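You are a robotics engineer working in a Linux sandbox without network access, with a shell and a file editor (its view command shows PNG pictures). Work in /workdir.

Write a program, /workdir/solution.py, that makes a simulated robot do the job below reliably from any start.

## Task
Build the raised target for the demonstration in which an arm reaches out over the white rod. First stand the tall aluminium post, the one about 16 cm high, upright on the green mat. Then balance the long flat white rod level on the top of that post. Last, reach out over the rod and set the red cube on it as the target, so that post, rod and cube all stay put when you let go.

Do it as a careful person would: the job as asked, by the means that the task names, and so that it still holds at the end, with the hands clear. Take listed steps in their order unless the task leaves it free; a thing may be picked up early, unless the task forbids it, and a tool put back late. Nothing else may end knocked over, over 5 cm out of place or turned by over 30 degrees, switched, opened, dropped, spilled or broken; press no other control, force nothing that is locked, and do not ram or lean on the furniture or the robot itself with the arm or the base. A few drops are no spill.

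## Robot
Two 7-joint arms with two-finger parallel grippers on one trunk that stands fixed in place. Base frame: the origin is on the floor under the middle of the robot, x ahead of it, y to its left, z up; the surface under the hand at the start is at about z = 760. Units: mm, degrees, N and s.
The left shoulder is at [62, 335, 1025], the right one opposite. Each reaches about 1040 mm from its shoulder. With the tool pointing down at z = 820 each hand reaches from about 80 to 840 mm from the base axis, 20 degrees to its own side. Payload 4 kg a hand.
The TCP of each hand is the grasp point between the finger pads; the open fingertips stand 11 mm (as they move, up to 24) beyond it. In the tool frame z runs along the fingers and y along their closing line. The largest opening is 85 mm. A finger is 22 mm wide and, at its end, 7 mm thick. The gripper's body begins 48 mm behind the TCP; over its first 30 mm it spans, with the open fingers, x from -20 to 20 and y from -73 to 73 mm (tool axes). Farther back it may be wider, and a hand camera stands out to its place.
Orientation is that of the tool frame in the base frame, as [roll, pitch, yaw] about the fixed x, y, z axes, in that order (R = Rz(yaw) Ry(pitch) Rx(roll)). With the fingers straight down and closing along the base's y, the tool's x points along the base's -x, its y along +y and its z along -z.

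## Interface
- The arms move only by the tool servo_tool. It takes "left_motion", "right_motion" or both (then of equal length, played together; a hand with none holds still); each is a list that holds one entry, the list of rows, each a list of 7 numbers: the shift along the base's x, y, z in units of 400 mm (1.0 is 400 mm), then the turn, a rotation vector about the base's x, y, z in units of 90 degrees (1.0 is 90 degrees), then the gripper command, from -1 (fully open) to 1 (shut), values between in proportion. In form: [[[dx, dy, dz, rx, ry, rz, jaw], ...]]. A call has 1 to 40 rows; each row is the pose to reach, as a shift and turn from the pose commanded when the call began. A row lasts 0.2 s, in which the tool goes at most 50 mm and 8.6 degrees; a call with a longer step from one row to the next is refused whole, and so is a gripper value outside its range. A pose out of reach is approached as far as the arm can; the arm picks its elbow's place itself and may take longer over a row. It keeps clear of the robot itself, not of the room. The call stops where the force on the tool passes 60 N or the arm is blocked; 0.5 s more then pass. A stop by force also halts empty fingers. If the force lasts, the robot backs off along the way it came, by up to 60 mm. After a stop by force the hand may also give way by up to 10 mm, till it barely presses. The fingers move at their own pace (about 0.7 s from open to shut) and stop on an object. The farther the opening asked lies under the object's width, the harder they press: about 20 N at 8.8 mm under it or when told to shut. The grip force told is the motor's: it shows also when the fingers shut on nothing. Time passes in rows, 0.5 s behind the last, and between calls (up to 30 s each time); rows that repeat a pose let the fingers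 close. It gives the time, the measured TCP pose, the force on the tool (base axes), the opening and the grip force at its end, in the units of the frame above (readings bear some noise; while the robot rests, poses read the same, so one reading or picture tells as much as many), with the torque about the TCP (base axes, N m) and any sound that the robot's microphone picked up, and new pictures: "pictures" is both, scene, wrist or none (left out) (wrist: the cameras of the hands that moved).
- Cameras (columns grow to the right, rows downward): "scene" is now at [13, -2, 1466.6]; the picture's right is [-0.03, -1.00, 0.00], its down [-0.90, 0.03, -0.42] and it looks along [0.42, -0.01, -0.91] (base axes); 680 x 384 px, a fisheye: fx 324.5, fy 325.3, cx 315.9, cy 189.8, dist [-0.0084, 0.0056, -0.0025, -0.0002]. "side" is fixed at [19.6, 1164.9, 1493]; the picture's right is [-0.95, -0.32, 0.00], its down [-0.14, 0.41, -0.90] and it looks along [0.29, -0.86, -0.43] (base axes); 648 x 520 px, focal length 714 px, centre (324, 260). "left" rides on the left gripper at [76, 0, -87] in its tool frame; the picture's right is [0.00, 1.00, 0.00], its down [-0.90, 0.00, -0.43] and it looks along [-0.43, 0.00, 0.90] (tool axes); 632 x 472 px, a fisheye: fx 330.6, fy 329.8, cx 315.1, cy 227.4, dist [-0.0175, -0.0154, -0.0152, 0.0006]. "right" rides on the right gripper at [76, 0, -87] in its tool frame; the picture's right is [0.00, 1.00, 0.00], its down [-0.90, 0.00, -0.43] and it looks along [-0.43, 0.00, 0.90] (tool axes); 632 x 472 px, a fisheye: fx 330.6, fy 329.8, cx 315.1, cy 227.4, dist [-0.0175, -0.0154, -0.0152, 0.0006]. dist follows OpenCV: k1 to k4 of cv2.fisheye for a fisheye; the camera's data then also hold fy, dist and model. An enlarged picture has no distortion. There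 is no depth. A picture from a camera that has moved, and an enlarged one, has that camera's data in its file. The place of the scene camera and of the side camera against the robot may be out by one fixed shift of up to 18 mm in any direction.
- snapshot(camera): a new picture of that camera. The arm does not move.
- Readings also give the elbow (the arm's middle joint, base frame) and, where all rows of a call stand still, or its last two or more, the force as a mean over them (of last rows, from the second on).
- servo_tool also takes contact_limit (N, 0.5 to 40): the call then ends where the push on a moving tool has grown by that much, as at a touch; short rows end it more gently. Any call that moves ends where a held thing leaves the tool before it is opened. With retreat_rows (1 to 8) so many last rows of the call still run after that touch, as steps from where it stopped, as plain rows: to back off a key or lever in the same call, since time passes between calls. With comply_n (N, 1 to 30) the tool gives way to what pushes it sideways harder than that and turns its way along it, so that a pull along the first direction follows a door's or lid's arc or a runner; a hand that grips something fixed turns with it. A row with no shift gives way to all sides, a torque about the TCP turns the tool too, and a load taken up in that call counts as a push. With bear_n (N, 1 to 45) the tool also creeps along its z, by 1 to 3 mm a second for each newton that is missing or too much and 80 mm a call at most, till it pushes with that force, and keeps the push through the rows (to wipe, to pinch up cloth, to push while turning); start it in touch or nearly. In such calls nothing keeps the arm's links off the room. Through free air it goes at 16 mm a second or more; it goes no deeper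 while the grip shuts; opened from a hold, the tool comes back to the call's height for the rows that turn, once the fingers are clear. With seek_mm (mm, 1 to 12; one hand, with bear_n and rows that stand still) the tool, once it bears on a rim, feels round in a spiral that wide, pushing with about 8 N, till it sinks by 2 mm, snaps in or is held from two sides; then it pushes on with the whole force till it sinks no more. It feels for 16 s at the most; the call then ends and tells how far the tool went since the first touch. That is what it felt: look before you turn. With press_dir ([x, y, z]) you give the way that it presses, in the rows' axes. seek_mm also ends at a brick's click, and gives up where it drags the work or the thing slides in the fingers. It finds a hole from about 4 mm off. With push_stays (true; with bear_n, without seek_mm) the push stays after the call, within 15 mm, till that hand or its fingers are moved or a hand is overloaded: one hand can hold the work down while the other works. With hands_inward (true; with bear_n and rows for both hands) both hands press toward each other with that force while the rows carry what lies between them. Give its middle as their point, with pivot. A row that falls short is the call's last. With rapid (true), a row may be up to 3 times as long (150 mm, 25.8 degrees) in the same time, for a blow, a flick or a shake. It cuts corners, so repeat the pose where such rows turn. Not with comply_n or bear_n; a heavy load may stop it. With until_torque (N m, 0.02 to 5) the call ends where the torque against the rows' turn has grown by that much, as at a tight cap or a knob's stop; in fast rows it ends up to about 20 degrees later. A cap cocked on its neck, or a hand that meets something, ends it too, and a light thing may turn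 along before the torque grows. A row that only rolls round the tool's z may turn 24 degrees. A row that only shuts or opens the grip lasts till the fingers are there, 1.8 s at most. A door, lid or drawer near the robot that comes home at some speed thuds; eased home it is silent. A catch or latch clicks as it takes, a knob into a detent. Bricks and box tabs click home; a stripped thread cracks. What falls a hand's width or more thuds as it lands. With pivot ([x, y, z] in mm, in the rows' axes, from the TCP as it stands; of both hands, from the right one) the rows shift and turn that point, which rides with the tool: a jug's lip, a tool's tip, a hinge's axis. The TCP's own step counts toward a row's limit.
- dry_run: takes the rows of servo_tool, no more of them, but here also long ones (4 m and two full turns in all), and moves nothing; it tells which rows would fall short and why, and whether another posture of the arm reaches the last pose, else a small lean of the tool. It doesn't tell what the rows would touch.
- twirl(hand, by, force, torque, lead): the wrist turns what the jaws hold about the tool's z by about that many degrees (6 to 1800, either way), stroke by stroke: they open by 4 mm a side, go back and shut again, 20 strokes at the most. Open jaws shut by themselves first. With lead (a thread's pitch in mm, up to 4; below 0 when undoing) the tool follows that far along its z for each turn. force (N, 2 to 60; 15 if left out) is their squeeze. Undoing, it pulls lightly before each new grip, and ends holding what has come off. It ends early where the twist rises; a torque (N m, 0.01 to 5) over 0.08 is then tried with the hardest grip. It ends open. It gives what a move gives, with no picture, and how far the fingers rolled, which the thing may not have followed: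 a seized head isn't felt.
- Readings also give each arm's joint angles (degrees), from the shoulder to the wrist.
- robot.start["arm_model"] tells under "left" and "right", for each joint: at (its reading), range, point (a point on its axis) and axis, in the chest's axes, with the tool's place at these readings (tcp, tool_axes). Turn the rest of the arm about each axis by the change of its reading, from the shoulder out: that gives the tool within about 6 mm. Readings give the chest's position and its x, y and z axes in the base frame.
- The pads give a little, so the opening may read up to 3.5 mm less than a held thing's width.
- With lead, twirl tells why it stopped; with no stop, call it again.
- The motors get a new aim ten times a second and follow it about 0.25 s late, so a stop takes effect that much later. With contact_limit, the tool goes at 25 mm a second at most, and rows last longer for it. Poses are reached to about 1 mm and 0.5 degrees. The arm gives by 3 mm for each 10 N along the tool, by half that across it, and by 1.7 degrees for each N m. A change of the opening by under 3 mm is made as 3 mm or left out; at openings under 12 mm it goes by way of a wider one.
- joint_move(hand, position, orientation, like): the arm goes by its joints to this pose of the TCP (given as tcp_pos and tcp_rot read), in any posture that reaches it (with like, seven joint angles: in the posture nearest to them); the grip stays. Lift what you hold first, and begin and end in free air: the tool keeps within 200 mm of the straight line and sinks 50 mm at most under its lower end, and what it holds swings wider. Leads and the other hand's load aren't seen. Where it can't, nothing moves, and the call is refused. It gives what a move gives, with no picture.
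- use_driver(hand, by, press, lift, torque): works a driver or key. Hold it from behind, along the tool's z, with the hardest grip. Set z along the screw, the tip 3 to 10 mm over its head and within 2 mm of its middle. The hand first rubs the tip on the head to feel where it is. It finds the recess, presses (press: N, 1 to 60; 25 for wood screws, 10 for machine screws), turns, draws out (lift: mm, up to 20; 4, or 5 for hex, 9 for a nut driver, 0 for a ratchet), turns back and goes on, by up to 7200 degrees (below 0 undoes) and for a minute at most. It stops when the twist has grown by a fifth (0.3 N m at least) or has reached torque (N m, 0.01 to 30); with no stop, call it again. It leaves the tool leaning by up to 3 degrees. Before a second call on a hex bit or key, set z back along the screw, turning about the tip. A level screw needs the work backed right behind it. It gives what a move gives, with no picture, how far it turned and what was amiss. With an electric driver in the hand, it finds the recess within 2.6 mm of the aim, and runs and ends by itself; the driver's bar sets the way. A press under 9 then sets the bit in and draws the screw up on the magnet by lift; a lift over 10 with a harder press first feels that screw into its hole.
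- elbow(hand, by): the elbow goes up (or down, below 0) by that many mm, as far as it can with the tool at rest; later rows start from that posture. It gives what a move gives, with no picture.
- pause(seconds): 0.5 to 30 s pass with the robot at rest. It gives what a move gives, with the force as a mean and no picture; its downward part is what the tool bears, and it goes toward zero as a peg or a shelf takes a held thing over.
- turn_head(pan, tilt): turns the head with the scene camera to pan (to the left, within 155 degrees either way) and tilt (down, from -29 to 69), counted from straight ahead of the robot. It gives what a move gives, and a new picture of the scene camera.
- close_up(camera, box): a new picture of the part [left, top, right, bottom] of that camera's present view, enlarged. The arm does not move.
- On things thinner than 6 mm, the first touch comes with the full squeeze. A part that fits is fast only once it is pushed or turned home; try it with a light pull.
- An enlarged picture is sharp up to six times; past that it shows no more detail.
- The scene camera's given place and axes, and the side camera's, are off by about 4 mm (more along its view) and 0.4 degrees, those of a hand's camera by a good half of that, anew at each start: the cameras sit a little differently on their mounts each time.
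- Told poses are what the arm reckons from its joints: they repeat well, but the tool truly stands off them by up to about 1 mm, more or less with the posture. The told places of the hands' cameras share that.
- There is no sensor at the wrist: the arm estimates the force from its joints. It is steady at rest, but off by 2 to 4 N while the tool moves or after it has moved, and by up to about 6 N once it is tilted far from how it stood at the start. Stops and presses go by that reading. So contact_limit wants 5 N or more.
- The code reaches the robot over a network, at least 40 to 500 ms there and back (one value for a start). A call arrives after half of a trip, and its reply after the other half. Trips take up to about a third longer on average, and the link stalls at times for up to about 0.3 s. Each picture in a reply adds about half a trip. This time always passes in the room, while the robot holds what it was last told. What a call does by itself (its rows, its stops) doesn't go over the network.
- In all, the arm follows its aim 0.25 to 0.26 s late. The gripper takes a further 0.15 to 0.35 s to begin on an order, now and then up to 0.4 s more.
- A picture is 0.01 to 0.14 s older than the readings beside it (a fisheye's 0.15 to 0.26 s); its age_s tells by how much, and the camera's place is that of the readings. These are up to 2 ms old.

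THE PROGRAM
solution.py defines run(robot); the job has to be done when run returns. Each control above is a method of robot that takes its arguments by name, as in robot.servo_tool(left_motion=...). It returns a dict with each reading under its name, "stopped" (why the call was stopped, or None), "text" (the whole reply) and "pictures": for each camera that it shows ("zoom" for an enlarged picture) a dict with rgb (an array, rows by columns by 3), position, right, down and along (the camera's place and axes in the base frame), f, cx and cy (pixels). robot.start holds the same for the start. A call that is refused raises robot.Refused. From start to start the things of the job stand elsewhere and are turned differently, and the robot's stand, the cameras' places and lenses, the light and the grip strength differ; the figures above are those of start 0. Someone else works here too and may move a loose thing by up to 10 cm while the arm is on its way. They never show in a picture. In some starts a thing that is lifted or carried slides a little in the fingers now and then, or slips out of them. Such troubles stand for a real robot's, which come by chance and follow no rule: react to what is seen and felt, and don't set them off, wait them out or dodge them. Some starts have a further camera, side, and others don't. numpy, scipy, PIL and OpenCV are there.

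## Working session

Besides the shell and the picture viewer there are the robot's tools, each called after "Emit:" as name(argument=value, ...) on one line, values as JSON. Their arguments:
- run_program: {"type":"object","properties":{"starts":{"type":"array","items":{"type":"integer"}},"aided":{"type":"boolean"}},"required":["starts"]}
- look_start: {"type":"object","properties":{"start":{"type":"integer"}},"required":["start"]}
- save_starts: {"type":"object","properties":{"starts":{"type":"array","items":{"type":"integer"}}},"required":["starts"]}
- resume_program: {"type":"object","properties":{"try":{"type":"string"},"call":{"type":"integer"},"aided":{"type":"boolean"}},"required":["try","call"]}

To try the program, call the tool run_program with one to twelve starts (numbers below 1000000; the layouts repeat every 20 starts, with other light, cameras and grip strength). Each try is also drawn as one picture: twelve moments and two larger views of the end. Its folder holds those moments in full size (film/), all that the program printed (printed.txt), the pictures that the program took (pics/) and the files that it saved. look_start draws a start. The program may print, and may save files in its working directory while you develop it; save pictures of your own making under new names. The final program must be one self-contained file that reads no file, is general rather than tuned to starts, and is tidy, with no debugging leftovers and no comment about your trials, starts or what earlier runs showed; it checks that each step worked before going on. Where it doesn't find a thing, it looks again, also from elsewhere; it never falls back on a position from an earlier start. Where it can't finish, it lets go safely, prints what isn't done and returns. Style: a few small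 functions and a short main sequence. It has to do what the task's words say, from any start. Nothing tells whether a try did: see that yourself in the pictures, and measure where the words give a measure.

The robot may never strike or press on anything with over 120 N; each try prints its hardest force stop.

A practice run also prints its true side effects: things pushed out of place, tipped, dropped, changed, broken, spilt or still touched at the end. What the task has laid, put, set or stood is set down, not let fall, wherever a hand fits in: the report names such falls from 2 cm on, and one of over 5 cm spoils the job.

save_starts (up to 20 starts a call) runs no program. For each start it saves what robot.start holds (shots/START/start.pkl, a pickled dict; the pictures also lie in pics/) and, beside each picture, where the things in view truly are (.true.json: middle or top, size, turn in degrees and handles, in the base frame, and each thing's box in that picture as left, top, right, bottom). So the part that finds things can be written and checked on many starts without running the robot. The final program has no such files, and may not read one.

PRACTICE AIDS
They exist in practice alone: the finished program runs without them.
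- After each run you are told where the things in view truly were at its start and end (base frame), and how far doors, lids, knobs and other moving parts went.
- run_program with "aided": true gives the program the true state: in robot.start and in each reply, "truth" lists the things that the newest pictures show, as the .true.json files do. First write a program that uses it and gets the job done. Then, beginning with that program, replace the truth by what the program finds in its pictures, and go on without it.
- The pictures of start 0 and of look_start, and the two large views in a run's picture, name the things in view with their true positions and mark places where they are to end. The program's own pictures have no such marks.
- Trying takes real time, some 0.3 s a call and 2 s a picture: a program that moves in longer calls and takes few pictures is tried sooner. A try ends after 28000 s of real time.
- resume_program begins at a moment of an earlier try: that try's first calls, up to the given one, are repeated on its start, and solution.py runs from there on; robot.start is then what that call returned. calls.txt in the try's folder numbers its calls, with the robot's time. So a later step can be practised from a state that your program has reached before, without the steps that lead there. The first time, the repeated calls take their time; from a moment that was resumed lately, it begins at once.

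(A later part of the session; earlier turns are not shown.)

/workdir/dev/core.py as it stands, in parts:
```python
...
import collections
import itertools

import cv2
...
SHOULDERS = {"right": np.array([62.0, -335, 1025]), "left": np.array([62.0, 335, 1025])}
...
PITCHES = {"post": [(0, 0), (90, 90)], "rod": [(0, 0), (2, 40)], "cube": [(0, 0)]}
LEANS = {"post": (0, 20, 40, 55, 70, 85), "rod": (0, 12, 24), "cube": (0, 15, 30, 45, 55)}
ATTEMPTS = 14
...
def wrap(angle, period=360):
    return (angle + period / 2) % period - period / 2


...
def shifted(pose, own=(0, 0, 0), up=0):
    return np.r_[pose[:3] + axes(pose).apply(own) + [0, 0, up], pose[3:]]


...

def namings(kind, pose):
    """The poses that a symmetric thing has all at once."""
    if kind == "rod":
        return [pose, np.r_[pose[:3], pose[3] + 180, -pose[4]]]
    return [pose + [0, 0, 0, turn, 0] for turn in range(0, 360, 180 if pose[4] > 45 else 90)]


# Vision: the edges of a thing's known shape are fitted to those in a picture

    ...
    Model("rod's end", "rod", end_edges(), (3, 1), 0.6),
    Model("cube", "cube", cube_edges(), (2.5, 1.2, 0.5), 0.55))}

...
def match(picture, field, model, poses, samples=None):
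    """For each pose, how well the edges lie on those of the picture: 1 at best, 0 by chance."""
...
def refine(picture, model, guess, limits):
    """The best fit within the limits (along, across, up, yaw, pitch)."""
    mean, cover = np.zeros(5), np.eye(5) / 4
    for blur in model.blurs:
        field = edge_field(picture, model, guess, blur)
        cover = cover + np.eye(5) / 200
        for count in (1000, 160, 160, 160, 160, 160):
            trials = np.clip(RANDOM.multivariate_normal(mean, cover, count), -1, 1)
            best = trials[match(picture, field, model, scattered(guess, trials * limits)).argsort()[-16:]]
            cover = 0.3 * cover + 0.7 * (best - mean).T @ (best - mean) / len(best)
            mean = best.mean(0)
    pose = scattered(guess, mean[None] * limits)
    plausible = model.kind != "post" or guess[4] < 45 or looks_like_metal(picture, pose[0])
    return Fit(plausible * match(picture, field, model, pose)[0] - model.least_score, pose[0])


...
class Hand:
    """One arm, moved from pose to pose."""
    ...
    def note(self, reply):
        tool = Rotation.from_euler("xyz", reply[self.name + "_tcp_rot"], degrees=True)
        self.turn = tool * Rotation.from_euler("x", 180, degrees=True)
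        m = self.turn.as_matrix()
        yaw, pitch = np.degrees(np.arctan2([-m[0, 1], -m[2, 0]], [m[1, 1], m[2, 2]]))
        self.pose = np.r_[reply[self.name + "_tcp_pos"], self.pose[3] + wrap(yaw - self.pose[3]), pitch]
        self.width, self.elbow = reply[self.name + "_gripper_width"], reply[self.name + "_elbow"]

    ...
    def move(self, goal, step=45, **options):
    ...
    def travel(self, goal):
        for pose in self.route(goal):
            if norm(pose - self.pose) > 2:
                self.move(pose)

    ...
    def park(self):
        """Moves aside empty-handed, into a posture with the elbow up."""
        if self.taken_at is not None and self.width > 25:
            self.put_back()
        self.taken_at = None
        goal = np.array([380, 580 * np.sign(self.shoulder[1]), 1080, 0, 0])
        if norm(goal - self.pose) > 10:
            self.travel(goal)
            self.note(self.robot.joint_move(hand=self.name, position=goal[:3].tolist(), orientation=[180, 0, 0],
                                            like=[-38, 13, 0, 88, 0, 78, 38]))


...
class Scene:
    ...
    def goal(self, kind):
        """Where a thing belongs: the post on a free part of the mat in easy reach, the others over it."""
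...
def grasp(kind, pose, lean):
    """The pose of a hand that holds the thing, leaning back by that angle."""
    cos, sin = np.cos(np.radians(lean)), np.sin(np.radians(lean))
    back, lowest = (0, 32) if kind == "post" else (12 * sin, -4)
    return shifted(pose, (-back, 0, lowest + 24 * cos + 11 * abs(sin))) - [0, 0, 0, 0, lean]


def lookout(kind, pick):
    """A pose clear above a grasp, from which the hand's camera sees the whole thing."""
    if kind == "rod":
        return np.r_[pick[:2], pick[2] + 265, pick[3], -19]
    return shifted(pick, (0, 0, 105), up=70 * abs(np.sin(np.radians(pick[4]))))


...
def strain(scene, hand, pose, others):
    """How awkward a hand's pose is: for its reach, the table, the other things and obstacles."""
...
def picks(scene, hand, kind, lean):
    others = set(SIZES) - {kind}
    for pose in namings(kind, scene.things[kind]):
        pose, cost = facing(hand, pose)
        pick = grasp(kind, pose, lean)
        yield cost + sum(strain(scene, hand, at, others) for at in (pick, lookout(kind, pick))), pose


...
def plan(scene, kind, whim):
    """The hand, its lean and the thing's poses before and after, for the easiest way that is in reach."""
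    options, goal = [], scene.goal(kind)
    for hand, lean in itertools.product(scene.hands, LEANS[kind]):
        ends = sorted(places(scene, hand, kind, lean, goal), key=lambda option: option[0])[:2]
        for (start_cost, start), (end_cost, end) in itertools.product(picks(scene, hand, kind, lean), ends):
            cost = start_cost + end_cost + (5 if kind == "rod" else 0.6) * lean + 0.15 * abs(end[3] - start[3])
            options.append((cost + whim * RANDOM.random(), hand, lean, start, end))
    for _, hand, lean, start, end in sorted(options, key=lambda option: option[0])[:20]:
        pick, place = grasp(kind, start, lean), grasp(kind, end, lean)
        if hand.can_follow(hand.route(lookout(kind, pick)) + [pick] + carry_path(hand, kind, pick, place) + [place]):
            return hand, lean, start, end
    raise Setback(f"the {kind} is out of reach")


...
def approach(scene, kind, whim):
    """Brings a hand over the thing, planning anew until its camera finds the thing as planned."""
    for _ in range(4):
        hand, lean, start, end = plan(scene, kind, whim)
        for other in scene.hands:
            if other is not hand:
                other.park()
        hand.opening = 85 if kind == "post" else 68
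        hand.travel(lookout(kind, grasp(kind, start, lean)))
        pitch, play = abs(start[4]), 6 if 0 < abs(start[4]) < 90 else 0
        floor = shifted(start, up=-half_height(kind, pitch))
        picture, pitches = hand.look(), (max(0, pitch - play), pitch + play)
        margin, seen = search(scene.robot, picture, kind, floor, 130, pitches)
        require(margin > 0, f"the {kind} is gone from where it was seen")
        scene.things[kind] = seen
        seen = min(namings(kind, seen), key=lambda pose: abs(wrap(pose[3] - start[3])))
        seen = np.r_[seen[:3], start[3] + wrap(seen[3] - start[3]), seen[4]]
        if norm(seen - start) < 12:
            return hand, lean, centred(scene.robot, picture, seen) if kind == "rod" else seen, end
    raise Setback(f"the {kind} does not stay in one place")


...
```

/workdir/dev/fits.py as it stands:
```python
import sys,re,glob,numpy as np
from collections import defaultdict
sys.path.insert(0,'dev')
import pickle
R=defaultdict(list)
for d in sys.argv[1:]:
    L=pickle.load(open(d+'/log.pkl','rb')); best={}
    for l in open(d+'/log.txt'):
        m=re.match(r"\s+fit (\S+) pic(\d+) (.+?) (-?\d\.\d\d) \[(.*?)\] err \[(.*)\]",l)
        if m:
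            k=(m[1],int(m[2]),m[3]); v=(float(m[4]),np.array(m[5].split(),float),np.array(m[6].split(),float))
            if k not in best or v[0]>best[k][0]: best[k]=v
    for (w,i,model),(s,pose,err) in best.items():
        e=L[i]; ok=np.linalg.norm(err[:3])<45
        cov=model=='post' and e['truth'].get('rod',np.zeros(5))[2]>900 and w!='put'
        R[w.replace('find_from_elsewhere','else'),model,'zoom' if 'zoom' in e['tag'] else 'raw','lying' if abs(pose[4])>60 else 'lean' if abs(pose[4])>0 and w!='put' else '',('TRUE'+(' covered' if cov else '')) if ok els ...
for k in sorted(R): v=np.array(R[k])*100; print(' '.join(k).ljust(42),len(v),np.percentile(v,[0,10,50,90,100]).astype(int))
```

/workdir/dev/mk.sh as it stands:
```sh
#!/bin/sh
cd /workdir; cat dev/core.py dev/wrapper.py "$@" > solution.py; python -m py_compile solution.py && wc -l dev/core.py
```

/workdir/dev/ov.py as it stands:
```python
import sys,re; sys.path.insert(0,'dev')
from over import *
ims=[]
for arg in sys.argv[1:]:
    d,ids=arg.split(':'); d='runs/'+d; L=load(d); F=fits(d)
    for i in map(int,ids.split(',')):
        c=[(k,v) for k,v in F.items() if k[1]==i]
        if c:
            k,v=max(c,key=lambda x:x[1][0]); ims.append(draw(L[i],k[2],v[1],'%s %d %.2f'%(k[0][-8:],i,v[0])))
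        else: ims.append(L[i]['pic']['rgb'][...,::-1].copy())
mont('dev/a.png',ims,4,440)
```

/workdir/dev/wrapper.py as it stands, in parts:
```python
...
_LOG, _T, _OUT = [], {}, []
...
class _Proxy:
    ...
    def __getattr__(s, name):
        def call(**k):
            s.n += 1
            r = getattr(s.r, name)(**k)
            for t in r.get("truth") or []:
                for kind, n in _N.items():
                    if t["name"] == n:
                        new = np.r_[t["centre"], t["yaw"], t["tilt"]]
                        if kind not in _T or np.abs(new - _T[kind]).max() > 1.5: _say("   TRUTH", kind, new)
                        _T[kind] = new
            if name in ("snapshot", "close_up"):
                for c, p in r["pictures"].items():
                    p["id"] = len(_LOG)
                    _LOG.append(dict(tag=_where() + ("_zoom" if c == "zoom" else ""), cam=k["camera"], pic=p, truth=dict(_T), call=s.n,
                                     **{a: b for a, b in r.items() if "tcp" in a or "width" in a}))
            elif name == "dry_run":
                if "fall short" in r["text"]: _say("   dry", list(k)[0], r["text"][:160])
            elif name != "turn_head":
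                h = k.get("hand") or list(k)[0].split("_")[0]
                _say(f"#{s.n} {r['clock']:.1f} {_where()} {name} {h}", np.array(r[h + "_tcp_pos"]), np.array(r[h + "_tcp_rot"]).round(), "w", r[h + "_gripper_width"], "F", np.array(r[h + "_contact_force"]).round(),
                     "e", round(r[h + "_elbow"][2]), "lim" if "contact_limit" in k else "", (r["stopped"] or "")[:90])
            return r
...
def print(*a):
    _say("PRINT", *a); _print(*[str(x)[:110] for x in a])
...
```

View /workdir/dev/a.png

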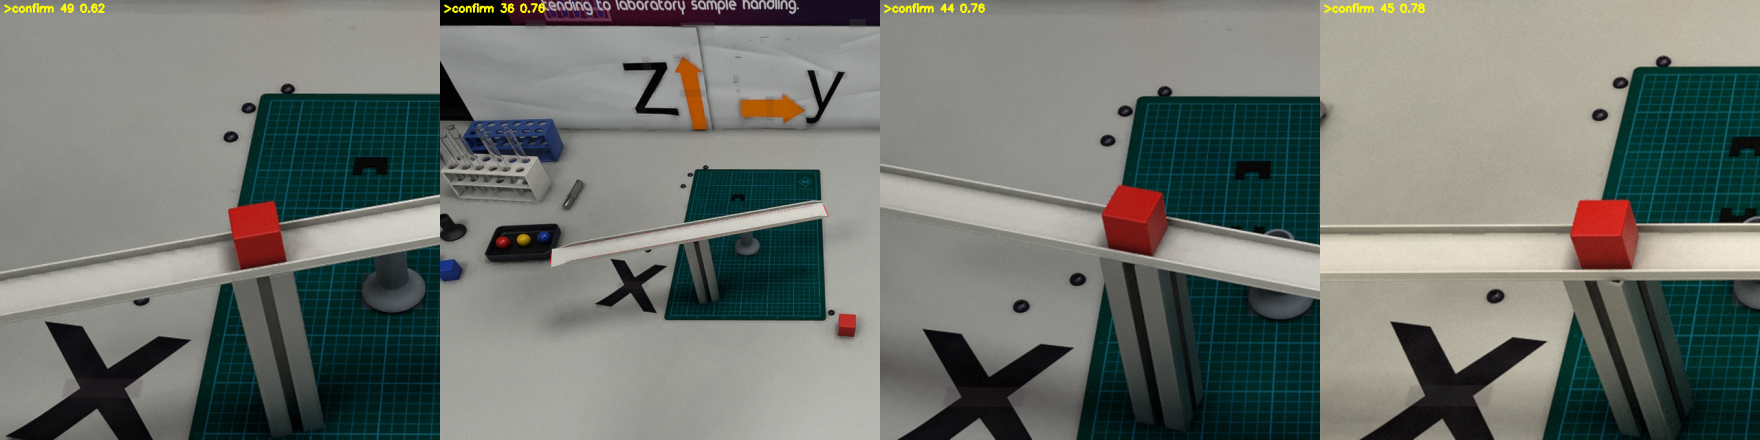

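```bash
cd /workdir && python - <<'E'
s=open('dev/core.py').read()
def sub(a,b,cnt=1):
    global s
    assert s.count(a)>=1,a
    s=s.replace(a,b,cnt)
sub('(2.5, 1.2, 0.5), 0.55))','(2.5, 1.2, 0.5), 0.48))')
sub('''    if kind == "rod":
        return [pose, np.r_[pose[:3], pose[3] + 180, -pose[4]]]
    return [pose + [0, 0, 0, turn, 0] for turn in range(0, 360, 180 if pose[4] > 45 else 90)]
''','''    if kind == "rod":
        return [pose, np.r_[pose[:3], pose[3] + 180, -pose[4]]]
    if lies(pose):
        return [np.r_[pose[:3], pose[3] + turn, pitch] for turn in (0, 180) for pitch in (90, -90)]
    return [pose + [0, 0, 0, turn, 0] for turn in (0, 90, 180, 270)]
''')
sub('''def namings(''','''def lies(pose):
    return abs(pose[4]) > 60


def namings(''')
sub('''model.kind != "post" or guess[4] < 45 or looks_like_metal''','''not lies(guess) or looks_like_metal''')
sub('"post": (0, 20, 40, 55, 70, 85)','"post": (-60, -45, -30, 0, 20, 40, 55, 70, 85)')
sub('''    return shifted(pose, (-back, 0, lowest + 24 * cos + 11 * abs(sin))) - [0, 0, 0, 0, lean]''',
    '''    return shifted(pose, (-back, 0, lowest + 24 * cos + 11 * abs(sin)), up=8 * lies(pose)) - [0, 0, 0, 0, lean]''')
sub('''        yield cost + sum(strain(scene, hand, at, others) for at in (pick, lookout(kind, pick))), pose''',
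'''        if -88 < pick[4] < 25:
            yield cost + sum(strain(scene, hand, at, others) for at in (pick, lookout(kind, pick))), pose''')
sub('''(5 if kind == "rod" else 0.6) * lean +''','''(5 if kind == "rod" else 0.6) * abs(lean) +''')
sub('''key=lambda pose: abs(wrap(pose[3] - start[3])))''','''key=lambda pose: norm(wrap(pose[3:] - start[3:])))''')
sub('''            self.note(self.robot.joint_move(hand=self.name, position=goal[:3].tolist(), orientation=[180, 0, 0],
                                            like=[-38, 13, 0, 88, 0, 78, 38]))''','''            with contextlib.suppress(self.robot.Refused):
                self.note(self.robot.joint_move(hand=self.name, position=goal[:3].tolist(),
                                                orientation=[180, 0, 0], like=[-38, 13, 0, 88, 0, 78, 38]))''')
sub('import itertools\n','import contextlib\nimport itertools\n')
open('dev/core.py','w').write(s)
w=open('dev/wrapper.py').read()
w=w.replace('elif name != "turn_head":','elif name not in ("turn_head", "pause"):')
w=w.replace('''"e", round(r[h + "_elbow"][2]),''','''"e", round(r[h + "_elbow"][2]), "q", np.round(r[h + "_joint angles"]).astype(int),''')
open('dev/wrapper.py','w').write(w)
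E
cat > dev/topple.py <<'E'

def _before(robot):
    hands = [Hand(robot, n) for n in SHOULDERS]
    for h in hands: h.park()
    robot.turn_head(pan=0, tilt=53)
    p = _T["post"]; h = hands[0]
    key = int(round(p[0]))
    way = {948: -25, 633: 80, 669: 20, 917: 45, 832: -60, 959: 10, 1008: 60}.get(key, key * 7 % 180 - 90)
    d = np.array([np.cos(np.radians(way)), np.sin(np.radians(way)), 0, 0, 0])
    ahead = np.degrees(np.arctan2(p[1] + 335, p[0] - 62))
    at = np.array([p[0], p[1], 915, (ahead + way) / 2, -50]) - 75 * d
    h.opening = 0; h.travel(at); h.move(at + 95 * d, 20); h.park(); robot.turn_head(pan=0, tilt=53)
    print("toppled", _T["post"])
    robot.start = robot.r.pause(seconds=0.5)
_transfer = transfer
def transfer(scene, kind, whim):
    if kind != "post": raise SystemExit
    _transfer(scene, kind, whim)
ATTEMPTS = 4
_run0 = _run
def _run(robot):
    try: _run0(robot)
    except SystemExit: print("post done", _T["post"])
E
dev/mk.sh dev/topple.py
```

```text
685 dev/core.py
```

Emit:
run_program(starts=[16,14,18,17,15], aided=true)

```text
start 16: the program ran to its end; ended at 150 s after 152 calls; force stops 0; side effects: post tipped; picture: runs/011_start16/film.png
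truly, at the start (base frame, mm): aluminium profile post middle [948.0, -195.0, 840.0], turned -28.0 degrees; green grid mat middle [786.0, 110.0, 761.0], turned -90.0 degrees; white rod middle [364.0, 186.0, 764.0], turned 102.0 degrees; aluminium post top top [948.0, -195.0, 920.0], turned -30.0 degrees; red cube middle [578.0, -86.0, 775.0], turned -114.0 degrees; esc key middle [557.0, -349.0, 793.0], slid to -0.0 (shut 0.0, open 3.0); grave key middle [537.0, -359.0, 791.0], slid to -0.0 (shut 0.0, open 3.0); tab key middle [522.0, -372.0, 790.0], slid to -0.0 (shut 0.0, open 3.0); media web key middle [585.0, -340.0, 793.0], slid to -0.0 (shut 0.0, open 1.0); caps key middle [506.0, -382.0, 788.0], slid to -0.0 (shut 0.0, open 3.0); one key middle [546.0, -376.0, 791.0], slid to -0.0 (shut 0.0, open 3.0); ctrl key middle [472.0, -397.0, 785.0], slid to -0.0 (shut 0.0, open 3.0); shift key middle [492.0, -395.0, 787.0], slid to -0.0 (shut 0.0, open 3.0); media mail key middle [594.0, -357.0, 793.0], slid to -0.0 (shut 0.0, open 1.0); letter q key middle [533.0, -393.0, 790.0], slid to -0.0 (shut 0.0, open 3.0); function one key middle [574.0, -383.0, 793.0], slid to -0.0 (shut 0.0, open 3.0)
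truly, at the end (base frame, mm): aluminium profile post middle [1037.0, -243.0, 780.0], turned -29.0 degrees; green grid mat middle [786.0, 110.0, 761.0], turned -90.0 degrees; white rod middle [364.0, 186.0, 764.0], turned 102.0 degrees; aluminium post top top [1107.0, -281.0, 780.0], turned -119.0 degrees; red cube middle [578.0, -86.0, 775.0], turned -114.0 degrees; space key middle [529.0, -512.0, 785.0], slid to -0.0 (shut 0.0, open 3.0); alt key middle [494.0, -442.0, 785.0], slid to -0.0 (shut 0.0, open 3.0); letter b key middle [540.0, -491.0, 787.0], slid to -0.0 (shut 0.0, open 3.0); letter n key middle [548.0, -508.0, 787.0], slid to -0.0 (shut 0.0, open 3.0); letter v key middle [531.0, -474.0, 787.0], slid to -0.0 (shut 0.0, open 3.0); letter m key middle [557.0, -525.0, 787.0], slid to -0.0 (shut 0.0, open 3.0); right alt key middle [564.0, -582.0, 785.0], slid to -0.0 (shut 0.0, open 3.0); letter c key middle [523.0, -457.0, 787.0], slid to -0.0 (shut 0.0, open 3.0); comma key middle [565.0, -542.0, 787.0], slid to -0.0 (shut 0.0, open 3.0); fn key middle [483.0, -421.0, 785.0], slid to -0.0 (shut 0.0, open 3.0); letter x key middle [514.0, -440.0, 787.0], slid to -0.0 (shut 0.0, open 3.0)
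truly, parts that move: esc key slides from 0 (shut) to 3 (open) mm: -0 at the start, -0 to -0 on the way, -0 at the end; grave key slides from 0 (shut) to 3 (open) mm: -0 at the start, -0 to -0 on the way, -0 at the end; tab key slides from 0 (shut) to 3 (open) mm: -0 at the start, -0 to -0 on the way, -0 at the end; media web key slides from 0 (shut) to 1 (open) mm: -0 at the start, -0 to -0 on the way, -0 at the end; caps key slides from 0 (shut) to 3 (open) mm: -0 at the start, -0 to -0 on the way, -0 at the end; one key slides from 0 (shut) to 3 (open) mm: -0 at the start, -0 to -0 on the way, -0 at the end; ctrl key slides from 0 (shut) to 3 (open) mm: -0 at the start, -0 to -0 on the way, -0 at the end; shift key slides from 0 (shut) to 3 (open) mm: -0 at the start, -0 to -0 on the way, -0 at the end
toppled [1037. -243.  780.  -29.   90.]
Setback: the post is out of reach
Setback: the post is out of reach
Setback: the post is out of reach
Setback: the post is out of reach
Not in place: post, rod, cube

start 14: the program ran to its end; ended at 393 s after 171 calls; force stops 0; side effects: post tipped; picture: runs/011_start14/film.png
truly, at the start (base frame, mm): aluminium profile post middle [633.0, -143.0, 840.0], turned 66.0 degrees; green grid mat middle [786.0, 60.0, 761.0], turned -90.0 degrees; white rod middle [410.0, -60.0, 764.0], turned 89.0 degrees; aluminium post top top [633.0, -143.0, 920.0], turned 64.0 degrees; red cube middle [743.0, -137.0, 775.0], turned 19.0 degrees; paper letter x middle [648.0, 287.0, 762.0], turned -90.0 degrees; grave key middle [537.0, -409.0, 791.0], slid to -0.0 (shut 0.0, open 3.0); esc key middle [557.0, -399.0, 793.0], slid to -0.0 (shut 0.0, open 3.0); tab key middle [522.0, -422.0, 790.0], slid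 to -0.0 (shut 0.0, open 3.0); caps key middle [506.0, -432.0, 788.0], slid to -0.0 (shut 0.0, open 3.0); ctrl key middle [471.0, -447.0, 785.0], slid to -0.0 (shut 0.0, open 3.0); shift key middle [492.0, -445.0, 787.0], slid to -0.0 (shut 0.0, open 3.0); media web key middle [585.0, -390.0, 793.0], slid to -0.0 (shut 0.0, open 1.0); one key middle [546.0, -426.0, 791.0], slid to -0.0 (shut 0.0, open 3.0); grey ball stand middle [749.0, 67.0, 794.0], turned -90.0 degrees; letter q key middle [533.0, -443.0, 790.0], slid to -0.0 (shut 0.0, open 3.0)
truly, at the end (base frame, mm): aluminium profile post middle [634.0, 147.0, 843.0], turned -15.0 degrees; green grid mat middle [786.0, 60.0, 761.0], turned -90.0 degrees; white rod middle [410.0, -60.0, 764.0], turned 89.0 degrees; aluminium post top top [634.0, 147.0, 763.0], turned -13.0 degrees; red cube middle [743.0, -137.0, 775.0], turned 19.0 degrees; alt key middle [494.0, -492.0, 785.0], slid to -0.0 (shut 0.0, open 3.0); space key middle [529.0, -562.0, 785.0], slid to -0.0 (shut 0.0, open 3.0); fn key middle [483.0, -471.0, 785.0], slid to -0.0 (shut 0.0, open 3.0); letter c key middle [523.0, -507.0, 787.0], slid to -0.0 (shut 0.0, open 3.0); letter v key middle [531.0, -524.0, 787.0], slid to -0.0 (shut 0.0, open 3.0); letter x key middle [514.0, -490.0, 787.0], slid to -0.0 (shut 0.0, open 3.0); ctrl key middle [471.0, -447.0, 785.0], slid to -0.0 (shut 0.0, open 3.0); letter b key middle [540.0, -541.0, 787.0], slid to -0.0 (shut 0.0, open 3.0); letter z key middle [505.0, -473.0, 787.0], slid to -0.0 (shut 0.0, open 3.0); letter n key middle [548.0, -558.0, 787.0], slid to -0.0 (shut 0.0, open 3.0); shift key middle [492.0, -445.0, 787.0], slid to -0.0 (shut 0.0, open 3.0)
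truly, parts that move: grave key slides from 0 (shut) to 3 (open) mm: -0 at the start, -0 to -0 on the way, -0 at the end; esc key slides from 0 (shut) to 3 (open) mm: -0 at the start, -0 to -0 on the way, -0 at the end; tab key slides from 0 (shut) to 3 (open) mm: -0 at the start, -0 to -0 on the way, -0 at the end; caps key slides from 0 (shut) to 3 (open) mm: -0 at the start, -0 to -0 on the way, -0 at the end; ctrl key slides from 0 (shut) to 3 (open) mm: -0 at the start, -0 to -0 on the way, -0 at the end; shift key slides from 0 (shut) to 3 (open) mm: -0 at the start, -0 to -0 on the way, -0 at the end; media web key slides from 0 (shut) to 1 (open) mm: -0 at the start, -0 to -0 on the way, -0 at the end; one key slides from 0 (shut) to 3 (open) mm: -0 at the start, -0 to -0 on the way, -0 at the end
toppled [675. -47. 783.  42.  90.]
Setback: the post does not stay in one place
Setback: the post does not stay in one place
post done [634. 147. 843. -15. 180.]

start 18: the program ran to its end; ended at 293 s after 152 calls; force stops 0; side effects: post tipped; picture: runs/011_start18/film.png
truly, at the start (base frame, mm): aluminium profile post middle [669.0, -188.0, 840.0], turned -29.0 degrees; green grid mat middle [736.0, 160.0, 761.0], turned -90.0 degrees; white rod middle [301.0, 194.0, 764.0], turned -91.0 degrees; aluminium post top top [669.0, -188.0, 920.0], turned -31.0 degrees; red cube middle [497.0, -192.0, 775.0], turned -153.0 degrees; esc key middle [507.0, -299.0, 793.0], slid to -0.0 (shut 0.0, open 3.0); grave key middle [487.0, -309.0, 791.0], slid to -0.0 (shut 0.0, open 3.0); media web key middle [535.0, -290.0, 793.0], slid to -0.0 (shut 0.0, open 1.0); one key middle [496.0, -326.0, 791.0], slid to -0.0 (shut 0.0, open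 3.0); tab key middle [472.0, -322.0, 790.0], slid to -0.0 (shut 0.0, open 3.0); media mail key middle [543.0, -307.0, 793.0], slid to -0.0 (shut 0.0, open 1.0); function one key middle [524.0, -333.0, 793.0], slid to -0.0 (shut 0.0, open 3.0); caps key middle [456.0, -332.0, 788.0], slid to -0.0 (shut 0.0, open 3.0); two key middle [504.0, -343.0, 791.0], slid to -0.0 (shut 0.0, open 3.0); letter q key middle [483.0, -343.0, 790.0], slid to -0.0 (shut 0.0, open 3.0); media find key middle [552.0, -324.0, 793.0], slid to -0.0 (shut 0.0, open 1.0)
truly, at the end (base frame, mm): aluminium profile post middle [744.0, -103.0, 780.0], turned -50.0 degrees; green grid mat middle [736.0, 160.0, 761.0], turned -90.0 degrees; white rod middle [301.0, 194.0, 764.0], turned -91.0 degrees; aluminium post top top [805.0, -51.0, 780.0], turned -50.0 degrees; red cube middle [497.0, -192.0, 775.0], turned -153.0 degrees; right alt key middle [514.0, -532.0, 785.0], slid to -0.0 (shut 0.0, open 3.0); menu key middle [525.0, -553.0, 785.0], slid to -0.0 (shut 0.0, open 3.0); space key middle [479.0, -462.0, 785.0], slid to -0.0 (shut 0.0, open 3.0); right ctrl key middle [537.0, -577.0, 785.0], slid to -0.0 (shut 0.0, open 3.0); dot key middle [524.0, -509.0, 787.0], slid to -0.0 (shut 0.0, open 3.0); comma key middle [515.0, -492.0, 787.0], slid to -0.0 (shut 0.0, open 3.0); slash key middle [532.0, -526.0, 787.0], slid to -0.0 (shut 0.0, open 3.0); letter m key middle [507.0, -475.0, 787.0], slid to -0.0 (shut 0.0, open 3.0); right shift key middle [548.0, -557.0, 787.0], slid to -0.0 (shut 0.0, open 3.0); letter n key middle [498.0, -458.0, 787.0], slid to -0.0 (shut 0.0, open 3.0); left key middle [550.0, -603.0, 785.0], slid to -0.0 (shut 0.0, open 3.0)
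truly, parts that move: esc key slides from 0 (shut) to 3 (open) mm: -0 at the start, -0 to -0 on the way, -0 at the end; grave key slides from 0 (shut) to 3 (open) mm: -0 at the start, -0 to -0 on the way, -0 at the end; media web key slides from 0 (shut) to 1 (open) mm: -0 at the start, -0 to -0 on the way, -0 at the end; one key slides from 0 (shut) to 3 (open) mm: -0 at the start, -0 to -0 on the way, -0 at the end; tab key slides from 0 (shut) to 3 (open) mm: -0 at the start, -0 to -0 on the way, -0 at the end; media mail key slides from 0 (shut) to 1 (open) mm: -0 at the start, -0 to -0 on the way, -0 at the end; function one key slides from 0 (shut) to 3 (open) mm: -0 at the start, -0 to -0 on the way, -0 at the end; caps key slides from 0 (shut) to 3 (open) mm: -0 at the start, -0 to -0 on the way, -0 at the end
toppled [ 744. -103.  780.  -50.   90.]
Setback: the post is gone from where it was seen
Setback: the post does not stay in one place
Setback: the post does not stay in one place
Setback: the post is gone from where it was seen
Not in place: post, rod, cube

start 17: the program ran to its end; ended at 296 s after 151 calls; force stops 0; side effects: post tipped; picture: runs/011_start17/film.png
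truly, at the start (base frame, mm): aluminium profile post middle [917.0, -246.0, 840.0], turned -163.0 degrees; green grid mat middle [786.0, 110.0, 761.0], turned -90.0 degrees; white rod middle [329.0, 38.0, 764.0], turned 88.0 degrees; aluminium post top top [917.0, -246.0, 920.0], turned -165.0 degrees; red cube middle [540.0, -77.0, 775.0], turned -94.0 degrees; ctrl key middle [471.0, -397.0, 785.0], slid to -0.0 (shut 0.0, open 3.0); caps key middle [506.0, -382.0, 788.0], slid to -0.0 (shut 0.0, open 3.0); grave key middle [537.0, -359.0, 791.0], slid to -0.0 (shut 0.0, open 3.0); tab key middle [522.0, -372.0, 790.0], slid to -0.0 (shut 0.0, open 3.0); shift key middle [492.0, -395.0, 787.0], slid to -0.0 (shut 0.0, open 3.0); esc key middle [557.0, -349.0, 793.0], slid to -0.0 (shut 0.0, open 3.0); one key middle [546.0, -376.0, 791.0], slid to -0.0 (shut 0.0, open 3.0); letter q key middle [533.0, -393.0, 790.0], slid to -0.0 (shut 0.0, open 3.0); fn key middle [483.0, -421.0, 785.0], slid to -0.0 (shut 0.0, open 3.0); letter a key middle [518.0, -406.0, 788.0], slid to -0.0 (shut 0.0, open 3.0); media web key middle [585.0, -340.0, 793.0], slid to -0.0 (shut 0.0, open 1.0)
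truly, at the end (base frame, mm): aluminium profile post middle [1015.0, -215.0, 780.0], turned 18.0 degrees; green grid mat middle [786.0, 110.0, 761.0], turned -90.0 degrees; white rod middle [329.0, 38.0, 764.0], turned 88.0 degrees; aluminium post top top [1091.0, -191.0, 780.0], turned 108.0 degrees; red cube middle [540.0, -77.0, 775.0], turned -94.0 degrees; space key middle [529.0, -512.0, 785.0], slid to -0.0 (shut 0.0, open 3.0); alt key middle [494.0, -442.0, 785.0], slid to -0.0 (shut 0.0, open 3.0); letter b key middle [540.0, -491.0, 787.0], slid to -0.0 (shut 0.0, open 3.0); letter n key middle [548.0, -508.0, 787.0], slid to -0.0 (shut 0.0, open 3.0); letter v key middle [531.0, -474.0, 787.0], slid to -0.0 (shut 0.0, open 3.0); letter m key middle [557.0, -525.0, 787.0], slid to -0.0 (shut 0.0, open 3.0); right alt key middle [564.0, -582.0, 785.0], slid to -0.0 (shut 0.0, open 3.0); letter c key middle [523.0, -457.0, 787.0], slid to -0.0 (shut 0.0, open 3.0); comma key middle [565.0, -542.0, 787.0], slid to -0.0 (shut 0.0, open 3.0); fn key middle [483.0, -421.0, 785.0], slid to -0.0 (shut 0.0, open 3.0); letter x key middle [514.0, -440.0, 787.0], slid to -0.0 (shut 0.0, open 3.0)
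truly, parts that move: ctrl key slides from 0 (shut) to 3 (open) mm: -0 at the start, -0 to -0 on the way, -0 at the end; caps key slides from 0 (shut) to 3 (open) mm: -0 at the start, -0 to -0 on the way, -0 at the end; grave key slides from 0 (shut) to 3 (open) mm: -0 at the start, -0 to -0 on the way, -0 at the end; tab key slides from 0 (shut) to 3 (open) mm: -0 at the start, -0 to -0 on the way, -0 at the end; shift key slides from 0 (shut) to 3 (open) mm: -0 at the start, -0 to -0 on the way, -0 at the end; esc key slides from 0 (shut) to 3 (open) mm: -0 at the start, -0 to -0 on the way, -0 at the end; one key slides from 0 (shut) to 3 (open) mm: -0 at the start, -0 to -0 on the way, -0 at the end; letter q key slides from 0 (shut) to 3 (open) mm: -0 at the start, -0 to -0 on the way, -0 at the end
toppled [1015. -215.  780.   18.   90.]
Setback: the post is not where it was expected
Setback: the post is not where it was expected
Setback: the post is not where it was expected
Setback: the post is not where it was expected
Not in place: post, rod, cube

start 15: the program ran to its end; ended at 137 s after 144 calls; force stops 0; side effects: post tipped; picture: runs/011_start15/film.png
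truly, at the start (base frame, mm): aluminium profile post middle [832.0, -75.0, 840.0], turned 40.0 degrees; green grid mat middle [747.0, 139.0, 761.0], turned 84.0 degrees; white rod middle [388.0, 213.0, 764.0], turned 81.0 degrees; aluminium post top top [832.0, -75.0, 920.0], turned 38.0 degrees; red cube middle [547.0, -194.0, 775.0], turned 169.0 degrees; esc key middle [507.0, -299.0, 793.0], slid to -0.0 (shut 0.0, open 3.0); media web key middle [535.0, -290.0, 793.0], slid to -0.0 (shut 0.0, open 1.0); grave key middle [487.0, -309.0, 791.0], slid to -0.0 (shut 0.0, open 3.0); tab key middle [472.0, -322.0, 790.0], slid to -0.0 (shut 0.0, open 3.0); media mail key middle [543.0, -307.0, 793.0], slid to -0.0 (shut 0.0, open 1.0); one key middle [496.0, -326.0, 791.0], slid to -0.0 (shut 0.0, open 3.0); caps key middle [456.0, -332.0, 788.0], slid to -0.0 (shut 0.0, open 3.0); function one key middle [524.0, -333.0, 793.0], slid to -0.0 (shut 0.0, open 3.0); letter q key middle [483.0, -343.0, 790.0], slid to -0.0 (shut 0.0, open 3.0); shift key middle [442.0, -345.0, 787.0], slid to -0.0 (shut 0.0, open 3.0); media find key middle [552.0, -324.0, 793.0], slid to -0.0 (shut 0.0, open 1.0)
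truly, at the end (base frame, mm): aluminium profile post middle [900.0, -156.0, 780.0], turned 40.0 degrees; green grid mat middle [747.0, 139.0, 761.0], turned 84.0 degrees; white rod middle [388.0, 213.0, 764.0], turned 81.0 degrees; aluminium post top top [951.0, -218.0, 780.0], turned 40.0 degrees; red cube middle [547.0, -194.0, 775.0], turned 169.0 degrees; right alt key middle [514.0, -532.0, 785.0], slid to -0.0 (shut 0.0, open 3.0); menu key middle [525.0, -553.0, 785.0], slid to -0.0 (shut 0.0, open 3.0); space key middle [479.0, -462.0, 785.0], slid to -0.0 (shut 0.0, open 3.0); right ctrl key middle [537.0, -577.0, 785.0], slid to -0.0 (shut 0.0, open 3.0); dot key middle [524.0, -509.0, 787.0], slid to -0.0 (shut 0.0, open 3.0); comma key middle [515.0, -492.0, 787.0], slid to -0.0 (shut 0.0, open 3.0); slash key middle [532.0, -526.0, 787.0], slid to -0.0 (shut 0.0, open 3.0); letter m key middle [507.0, -475.0, 787.0], slid to -0.0 (shut 0.0, open 3.0); right shift key middle [548.0, -557.0, 787.0], slid to -0.0 (shut 0.0, open 3.0); letter n key middle [498.0, -458.0, 787.0], slid to -0.0 (shut 0.0, open 3.0); left key middle [550.0, -603.0, 785.0], slid to -0.0 (shut 0.0, open 3.0)
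truly, parts that move: esc key slides from 0 (shut) to 3 (open) mm: -0 at the start, -0 to -0 on the way, -0 at the end; media web key slides from 0 (shut) to 1 (open) mm: -0 at the start, -0 to -0 on the way, -0 at the end; grave key slides from 0 (shut) to 3 (open) mm: -0 at the start, -0 to -0 on the way, -0 at the end; tab key slides from 0 (shut) to 3 (open) mm: -0 at the start, -0 to -0 on the way, -0 at the end; media mail key slides from 0 (shut) to 1 (open) mm: -0 at the start, -0 to -0 on the way, -0 at the end; one key slides from 0 (shut) to 3 (open) mm: -0 at the start, -0 to -0 on the way, -0 at the end; caps key slides from 0 (shut) to 3 (open) mm: -0 at the start, -0 to -0 on the way, -0 at the end; function one key slides from 0 (shut) to 3 (open) mm: -0 at the start, -0 to -0 on the way, -0 at the end
toppled [ 900. -156.  780.   40.   90.]
Setback: the post is out of reach
Setback: the post is out of reach
Setback: the post is out of reach
Setback: the post is out of reach
Not in place: post, rod, cube
```

```bash
cd /workdir && python dev/fits.py runs/011* | grep lying; for s in 14 18 17; do echo == $s; python - <<E
import re
best={};order=[]
for l in open('runs/011_start$s/log.txt'):
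    m=re.match(r"\s+fit (approach|take|put) pic(\d+) post (\S+) ",l)
    if l.startswith('PLAN'): order.append(l.strip())
    if m:
        if m[2] not in best: order.append(m[2]); best[m[2]]=(-1,'')
        best[m[2]]=max(best[m[2]],(float(m[3]),l.strip()))
for o in order[:11]: print(re.sub(' +',' ',best[o][1] if o in best else o))
E
done; grep dry runs/011_start16/log.txt | cut -c1-200 | sed -n '1,20p' | sort | uniq -c | head
```

```text
approach post raw lying TRUE               17 [45 47 63 77 77]
approach post raw lying false              10 [38 38 43 51 52]
approach post zoom lying TRUE              17 [59 62 69 77 81]
approach post zoom lying false             11 [28 40 46 51 53]
else post raw lying TRUE                   3 [41 41 43 46 47]
else post zoom lying TRUE                  3 [63 63 63 63 64]
survey post raw lying TRUE                 20 [37 37 39 42 42]
survey post raw lying false                3 [30 30 31 31 31]
survey post zoom lying TRUE                22 [22 69 72 74 75]
survey post zoom lying false               5 [19 19 20 21 21]
take post raw lying TRUE                   10 [38 38 57 66 82]
== 14
PLAN post right -45 [671.9 -46.7 780. 67. -90. ] [634. 146. 843. 165. 0.]
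fit approach pic16 post 0.49 [ 649.8 -102.5 785.1 -112.9 90. ] err [-25.2 -55.5 2.1 25.1]
fit approach pic17 post 0.51 [ 649.7 -104.1 783.4 -112.9 90. ] err [-25.3 -57.1 0.4 25.1]
PLAN post right 85 [ 650.1 -103.1 780. -112.9 90. ] [634. 146. 843. 15. 0.]
fit approach pic18 post 0.77 [ 676.1 -47.2 783.3 -113. 90. ] err [ 1.1 -0.2 0.3 25. ]
fit approach pic19 post 0.76 [ 675.9 -46.6 783.1 -113. 90. ] err [ 0.9 0.4 0.1 25. ]
PLAN post right -45 [677.2 -43.7 780. 67. -90. ] [634. 146. 843. 165. 0.]
fit approach pic20 post 0.52 [ 652.2 -96.9 785.6 -113. 90. ] err [-22.8 -49.9 2.6 25. ]
fit approach pic21 post 0.53 [ 653. -96.8 784.4 -112.7 90. ] err [-22. -49.8 1.4 25.3]
PLAN post right 85 [ 653.6 -95.4 780. -112.7 90. ] [634. 146. 843. 15. 0.]
fit approach pic22 post 0.77 [676.2 -46.9 782.9 67. 90. ] err [ 1.2 0.1 -0.1 25. ]
== 18
PLAN post right -45 [ 748.6 -117.1 780. 40.2 -90. ] [578. 234. 843. 180. 0.]
fit approach pic11 post 0.38 [ 691.6 -142.6 778.3 40.7 90. ] err [-52.4 -39.6 -1.7 0.7]
fit approach pic12 post 0.41 [ 692.2 -142.4 773. 40.5 90. ] err [-51.8 -39.4 -7. 0.5]
fit approach pic13 post 0.29 [619. -34.9 800.2 0.1 90. ] err [-125. 68.1 20.2 -39.9]
PLAN post right -45 [ 748.7 -117.1 780. 40.2 -90. ] [578. 234. 843. 180. 0.]
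fit approach pic24 post 0.45 [ 740.6 -100.4 779.3 40.6 90. ] err [-3.4 2.6 -0.7 0.6]
fit approach pic25 post 0.59 [ 740.8 -101.3 779.7 40.5 90. ] err [-3.2 1.7 -0.3 0.5]
PLAN post right -45 [ 740.7 -101.4 780. 40.5 -90. ] [578. 234. 843. 180. 0.]
fit approach pic26 post 0.41 [ 695.7 -139.5 773.4 -139.2 90. ] err [-48.3 -36.5 -6.6 0.8]
fit approach pic27 post 0.46 [ 696. -139.7 777.7 -139.6 90. ] err [-48. -36.7 -2.3 0.4]
PLAN post right -45 [ 695.4 -140.2 780. 40.4 -90. ] [578. 234. 843. 180. 0.]
== 17
PLAN post right -30 [1005.5 -226.8 780. 17.4 -90. ] [622. 182. 843. -90. 0.]
fit approach pic9 post 0.65 [1015.3 -215.8 780.8 -162.4 90. ] err [ 0.3 -0.8 0.8 -0.4]
fit approach pic10 post 0.69 [1015.1 -216.4 780.7 -162.4 90. ] err [ 0.1 -1.4 0.7 -0.4]
PLAN post right -30 [1015.7 -216.2 780. 17.6 -90. ] [622. 182. 843. -90. 0.]
fit approach pic11 post 0.62 [1020.7 -214. 768.7 -162.3 90. ] err [ 5.7 1. -11.3 -0.3]
fit approach pic12 post 0.65 [1016.1 -215.9 778.5 -162.4 90. ] err [ 1.1 -0.9 -1.5 -0.4]
fit take pic13 post 0.65 [1015.6 -215.7 779.7 17.6 -90. ] err [ 0.6 -0.7 -0.3 -0.4]
fit take pic14 post 0.38 [1012.5 -217.1 774.1 17.5 -90. ] err [-2.5 -2.1 -5.9 -0.5]
PLAN post right -30 [1005.2 -226.9 780. 17.3 -90. ] [622. 182. 843. -90. 0.]
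fit approach pic24 post 0.65 [1015.2 -215.7 781.1 -162.4 90. ] err [ 0.2 -0.7 1.1 -0.4]
fit approach pic25 post 0.69 [1015.2 -216.4 780.5 -162.4 90. ] err [ 0.2 -1.4 0.5 -0.4]
      2    dry left_motion left hand would fall short: row 2, 3, 4, 5, 6, 7, 8, 9, 10, 11 (row 2: joint 4 at its end (1 is at the shoulder); short by 262.0 mm and 11.0 degrees; another po
      1    dry left_motion left hand would fall short: row 3, 4, 5, 6, 8, 9, 10, 11 (row 3: joint 4 at its end (1 is at the shoulder); short by 100.0 mm and 5.0 degrees; another posture o
      1    dry left_motion left hand would fall short: row 3, 4, 5, 6, 8, 9, 10, 11, 12 (row 3: joint 4 at its end (1 is at the shoulder); short by 100.0 mm and 5.0 degrees; another postu
      2    dry left_motion left hand would fall short: row 4, 5, 6, 7, 8, 9, 10, 11, 12, 13, 14 (row 4: joint 4 at its end (1 is at the shoulder); short by 49.0 mm and 10.0 degrees; anoth
      2    dry left_motion left hand would fall short: row 5, 6, 8, 9, 10, 11 (row 5: joint 4 at its end (1 is at the shoulder); short by 128.0 mm and 0.0 degrees; another posture of the 
      1    dry right_motion right hand would fall short: row 10, 11 (row 10: joint 4 at its end (1 is at the shoulder); short by 43.0 mm and 18.0 degrees; another posture of the arm reache
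      2    dry right_motion right hand would fall short: row 2, 3, 4, 5, 6, 7 (row 2: joint 6 at its end (1 is at the shoulder); short by 448.0 mm and 16.0 degrees; another posture of the 
      1    dry right_motion right hand would fall short: row 2, 3, 4, 5, 6, 7, 8, 9, 10 (row 2: joint 4 at its end (1 is at the shoulder); short by 117.0 mm and 7.0 degrees; another postur
      1    dry right_motion right hand would fall short: row 2, 3, 4, 5, 6, 7, 8, 9, 10, 11 (row 2: joint 4 at its end (1 is at the shoulder); short by 117.0 mm and 7.0 degrees; another po
      2    dry right_motion right hand would fall short: row 4, 5, 6, 7, 8, 9, 10, 11, 12 (row 4: joint 4 at its end (1 is at the shoulder); short by 115.0 mm and 26.0 degrees; another pos
```

```bash
cd /workdir && python dev/ov.py 011_start14:16,18 011_start18:11,25 011_start17:9,13,14,10
```

```text
(no output)
```

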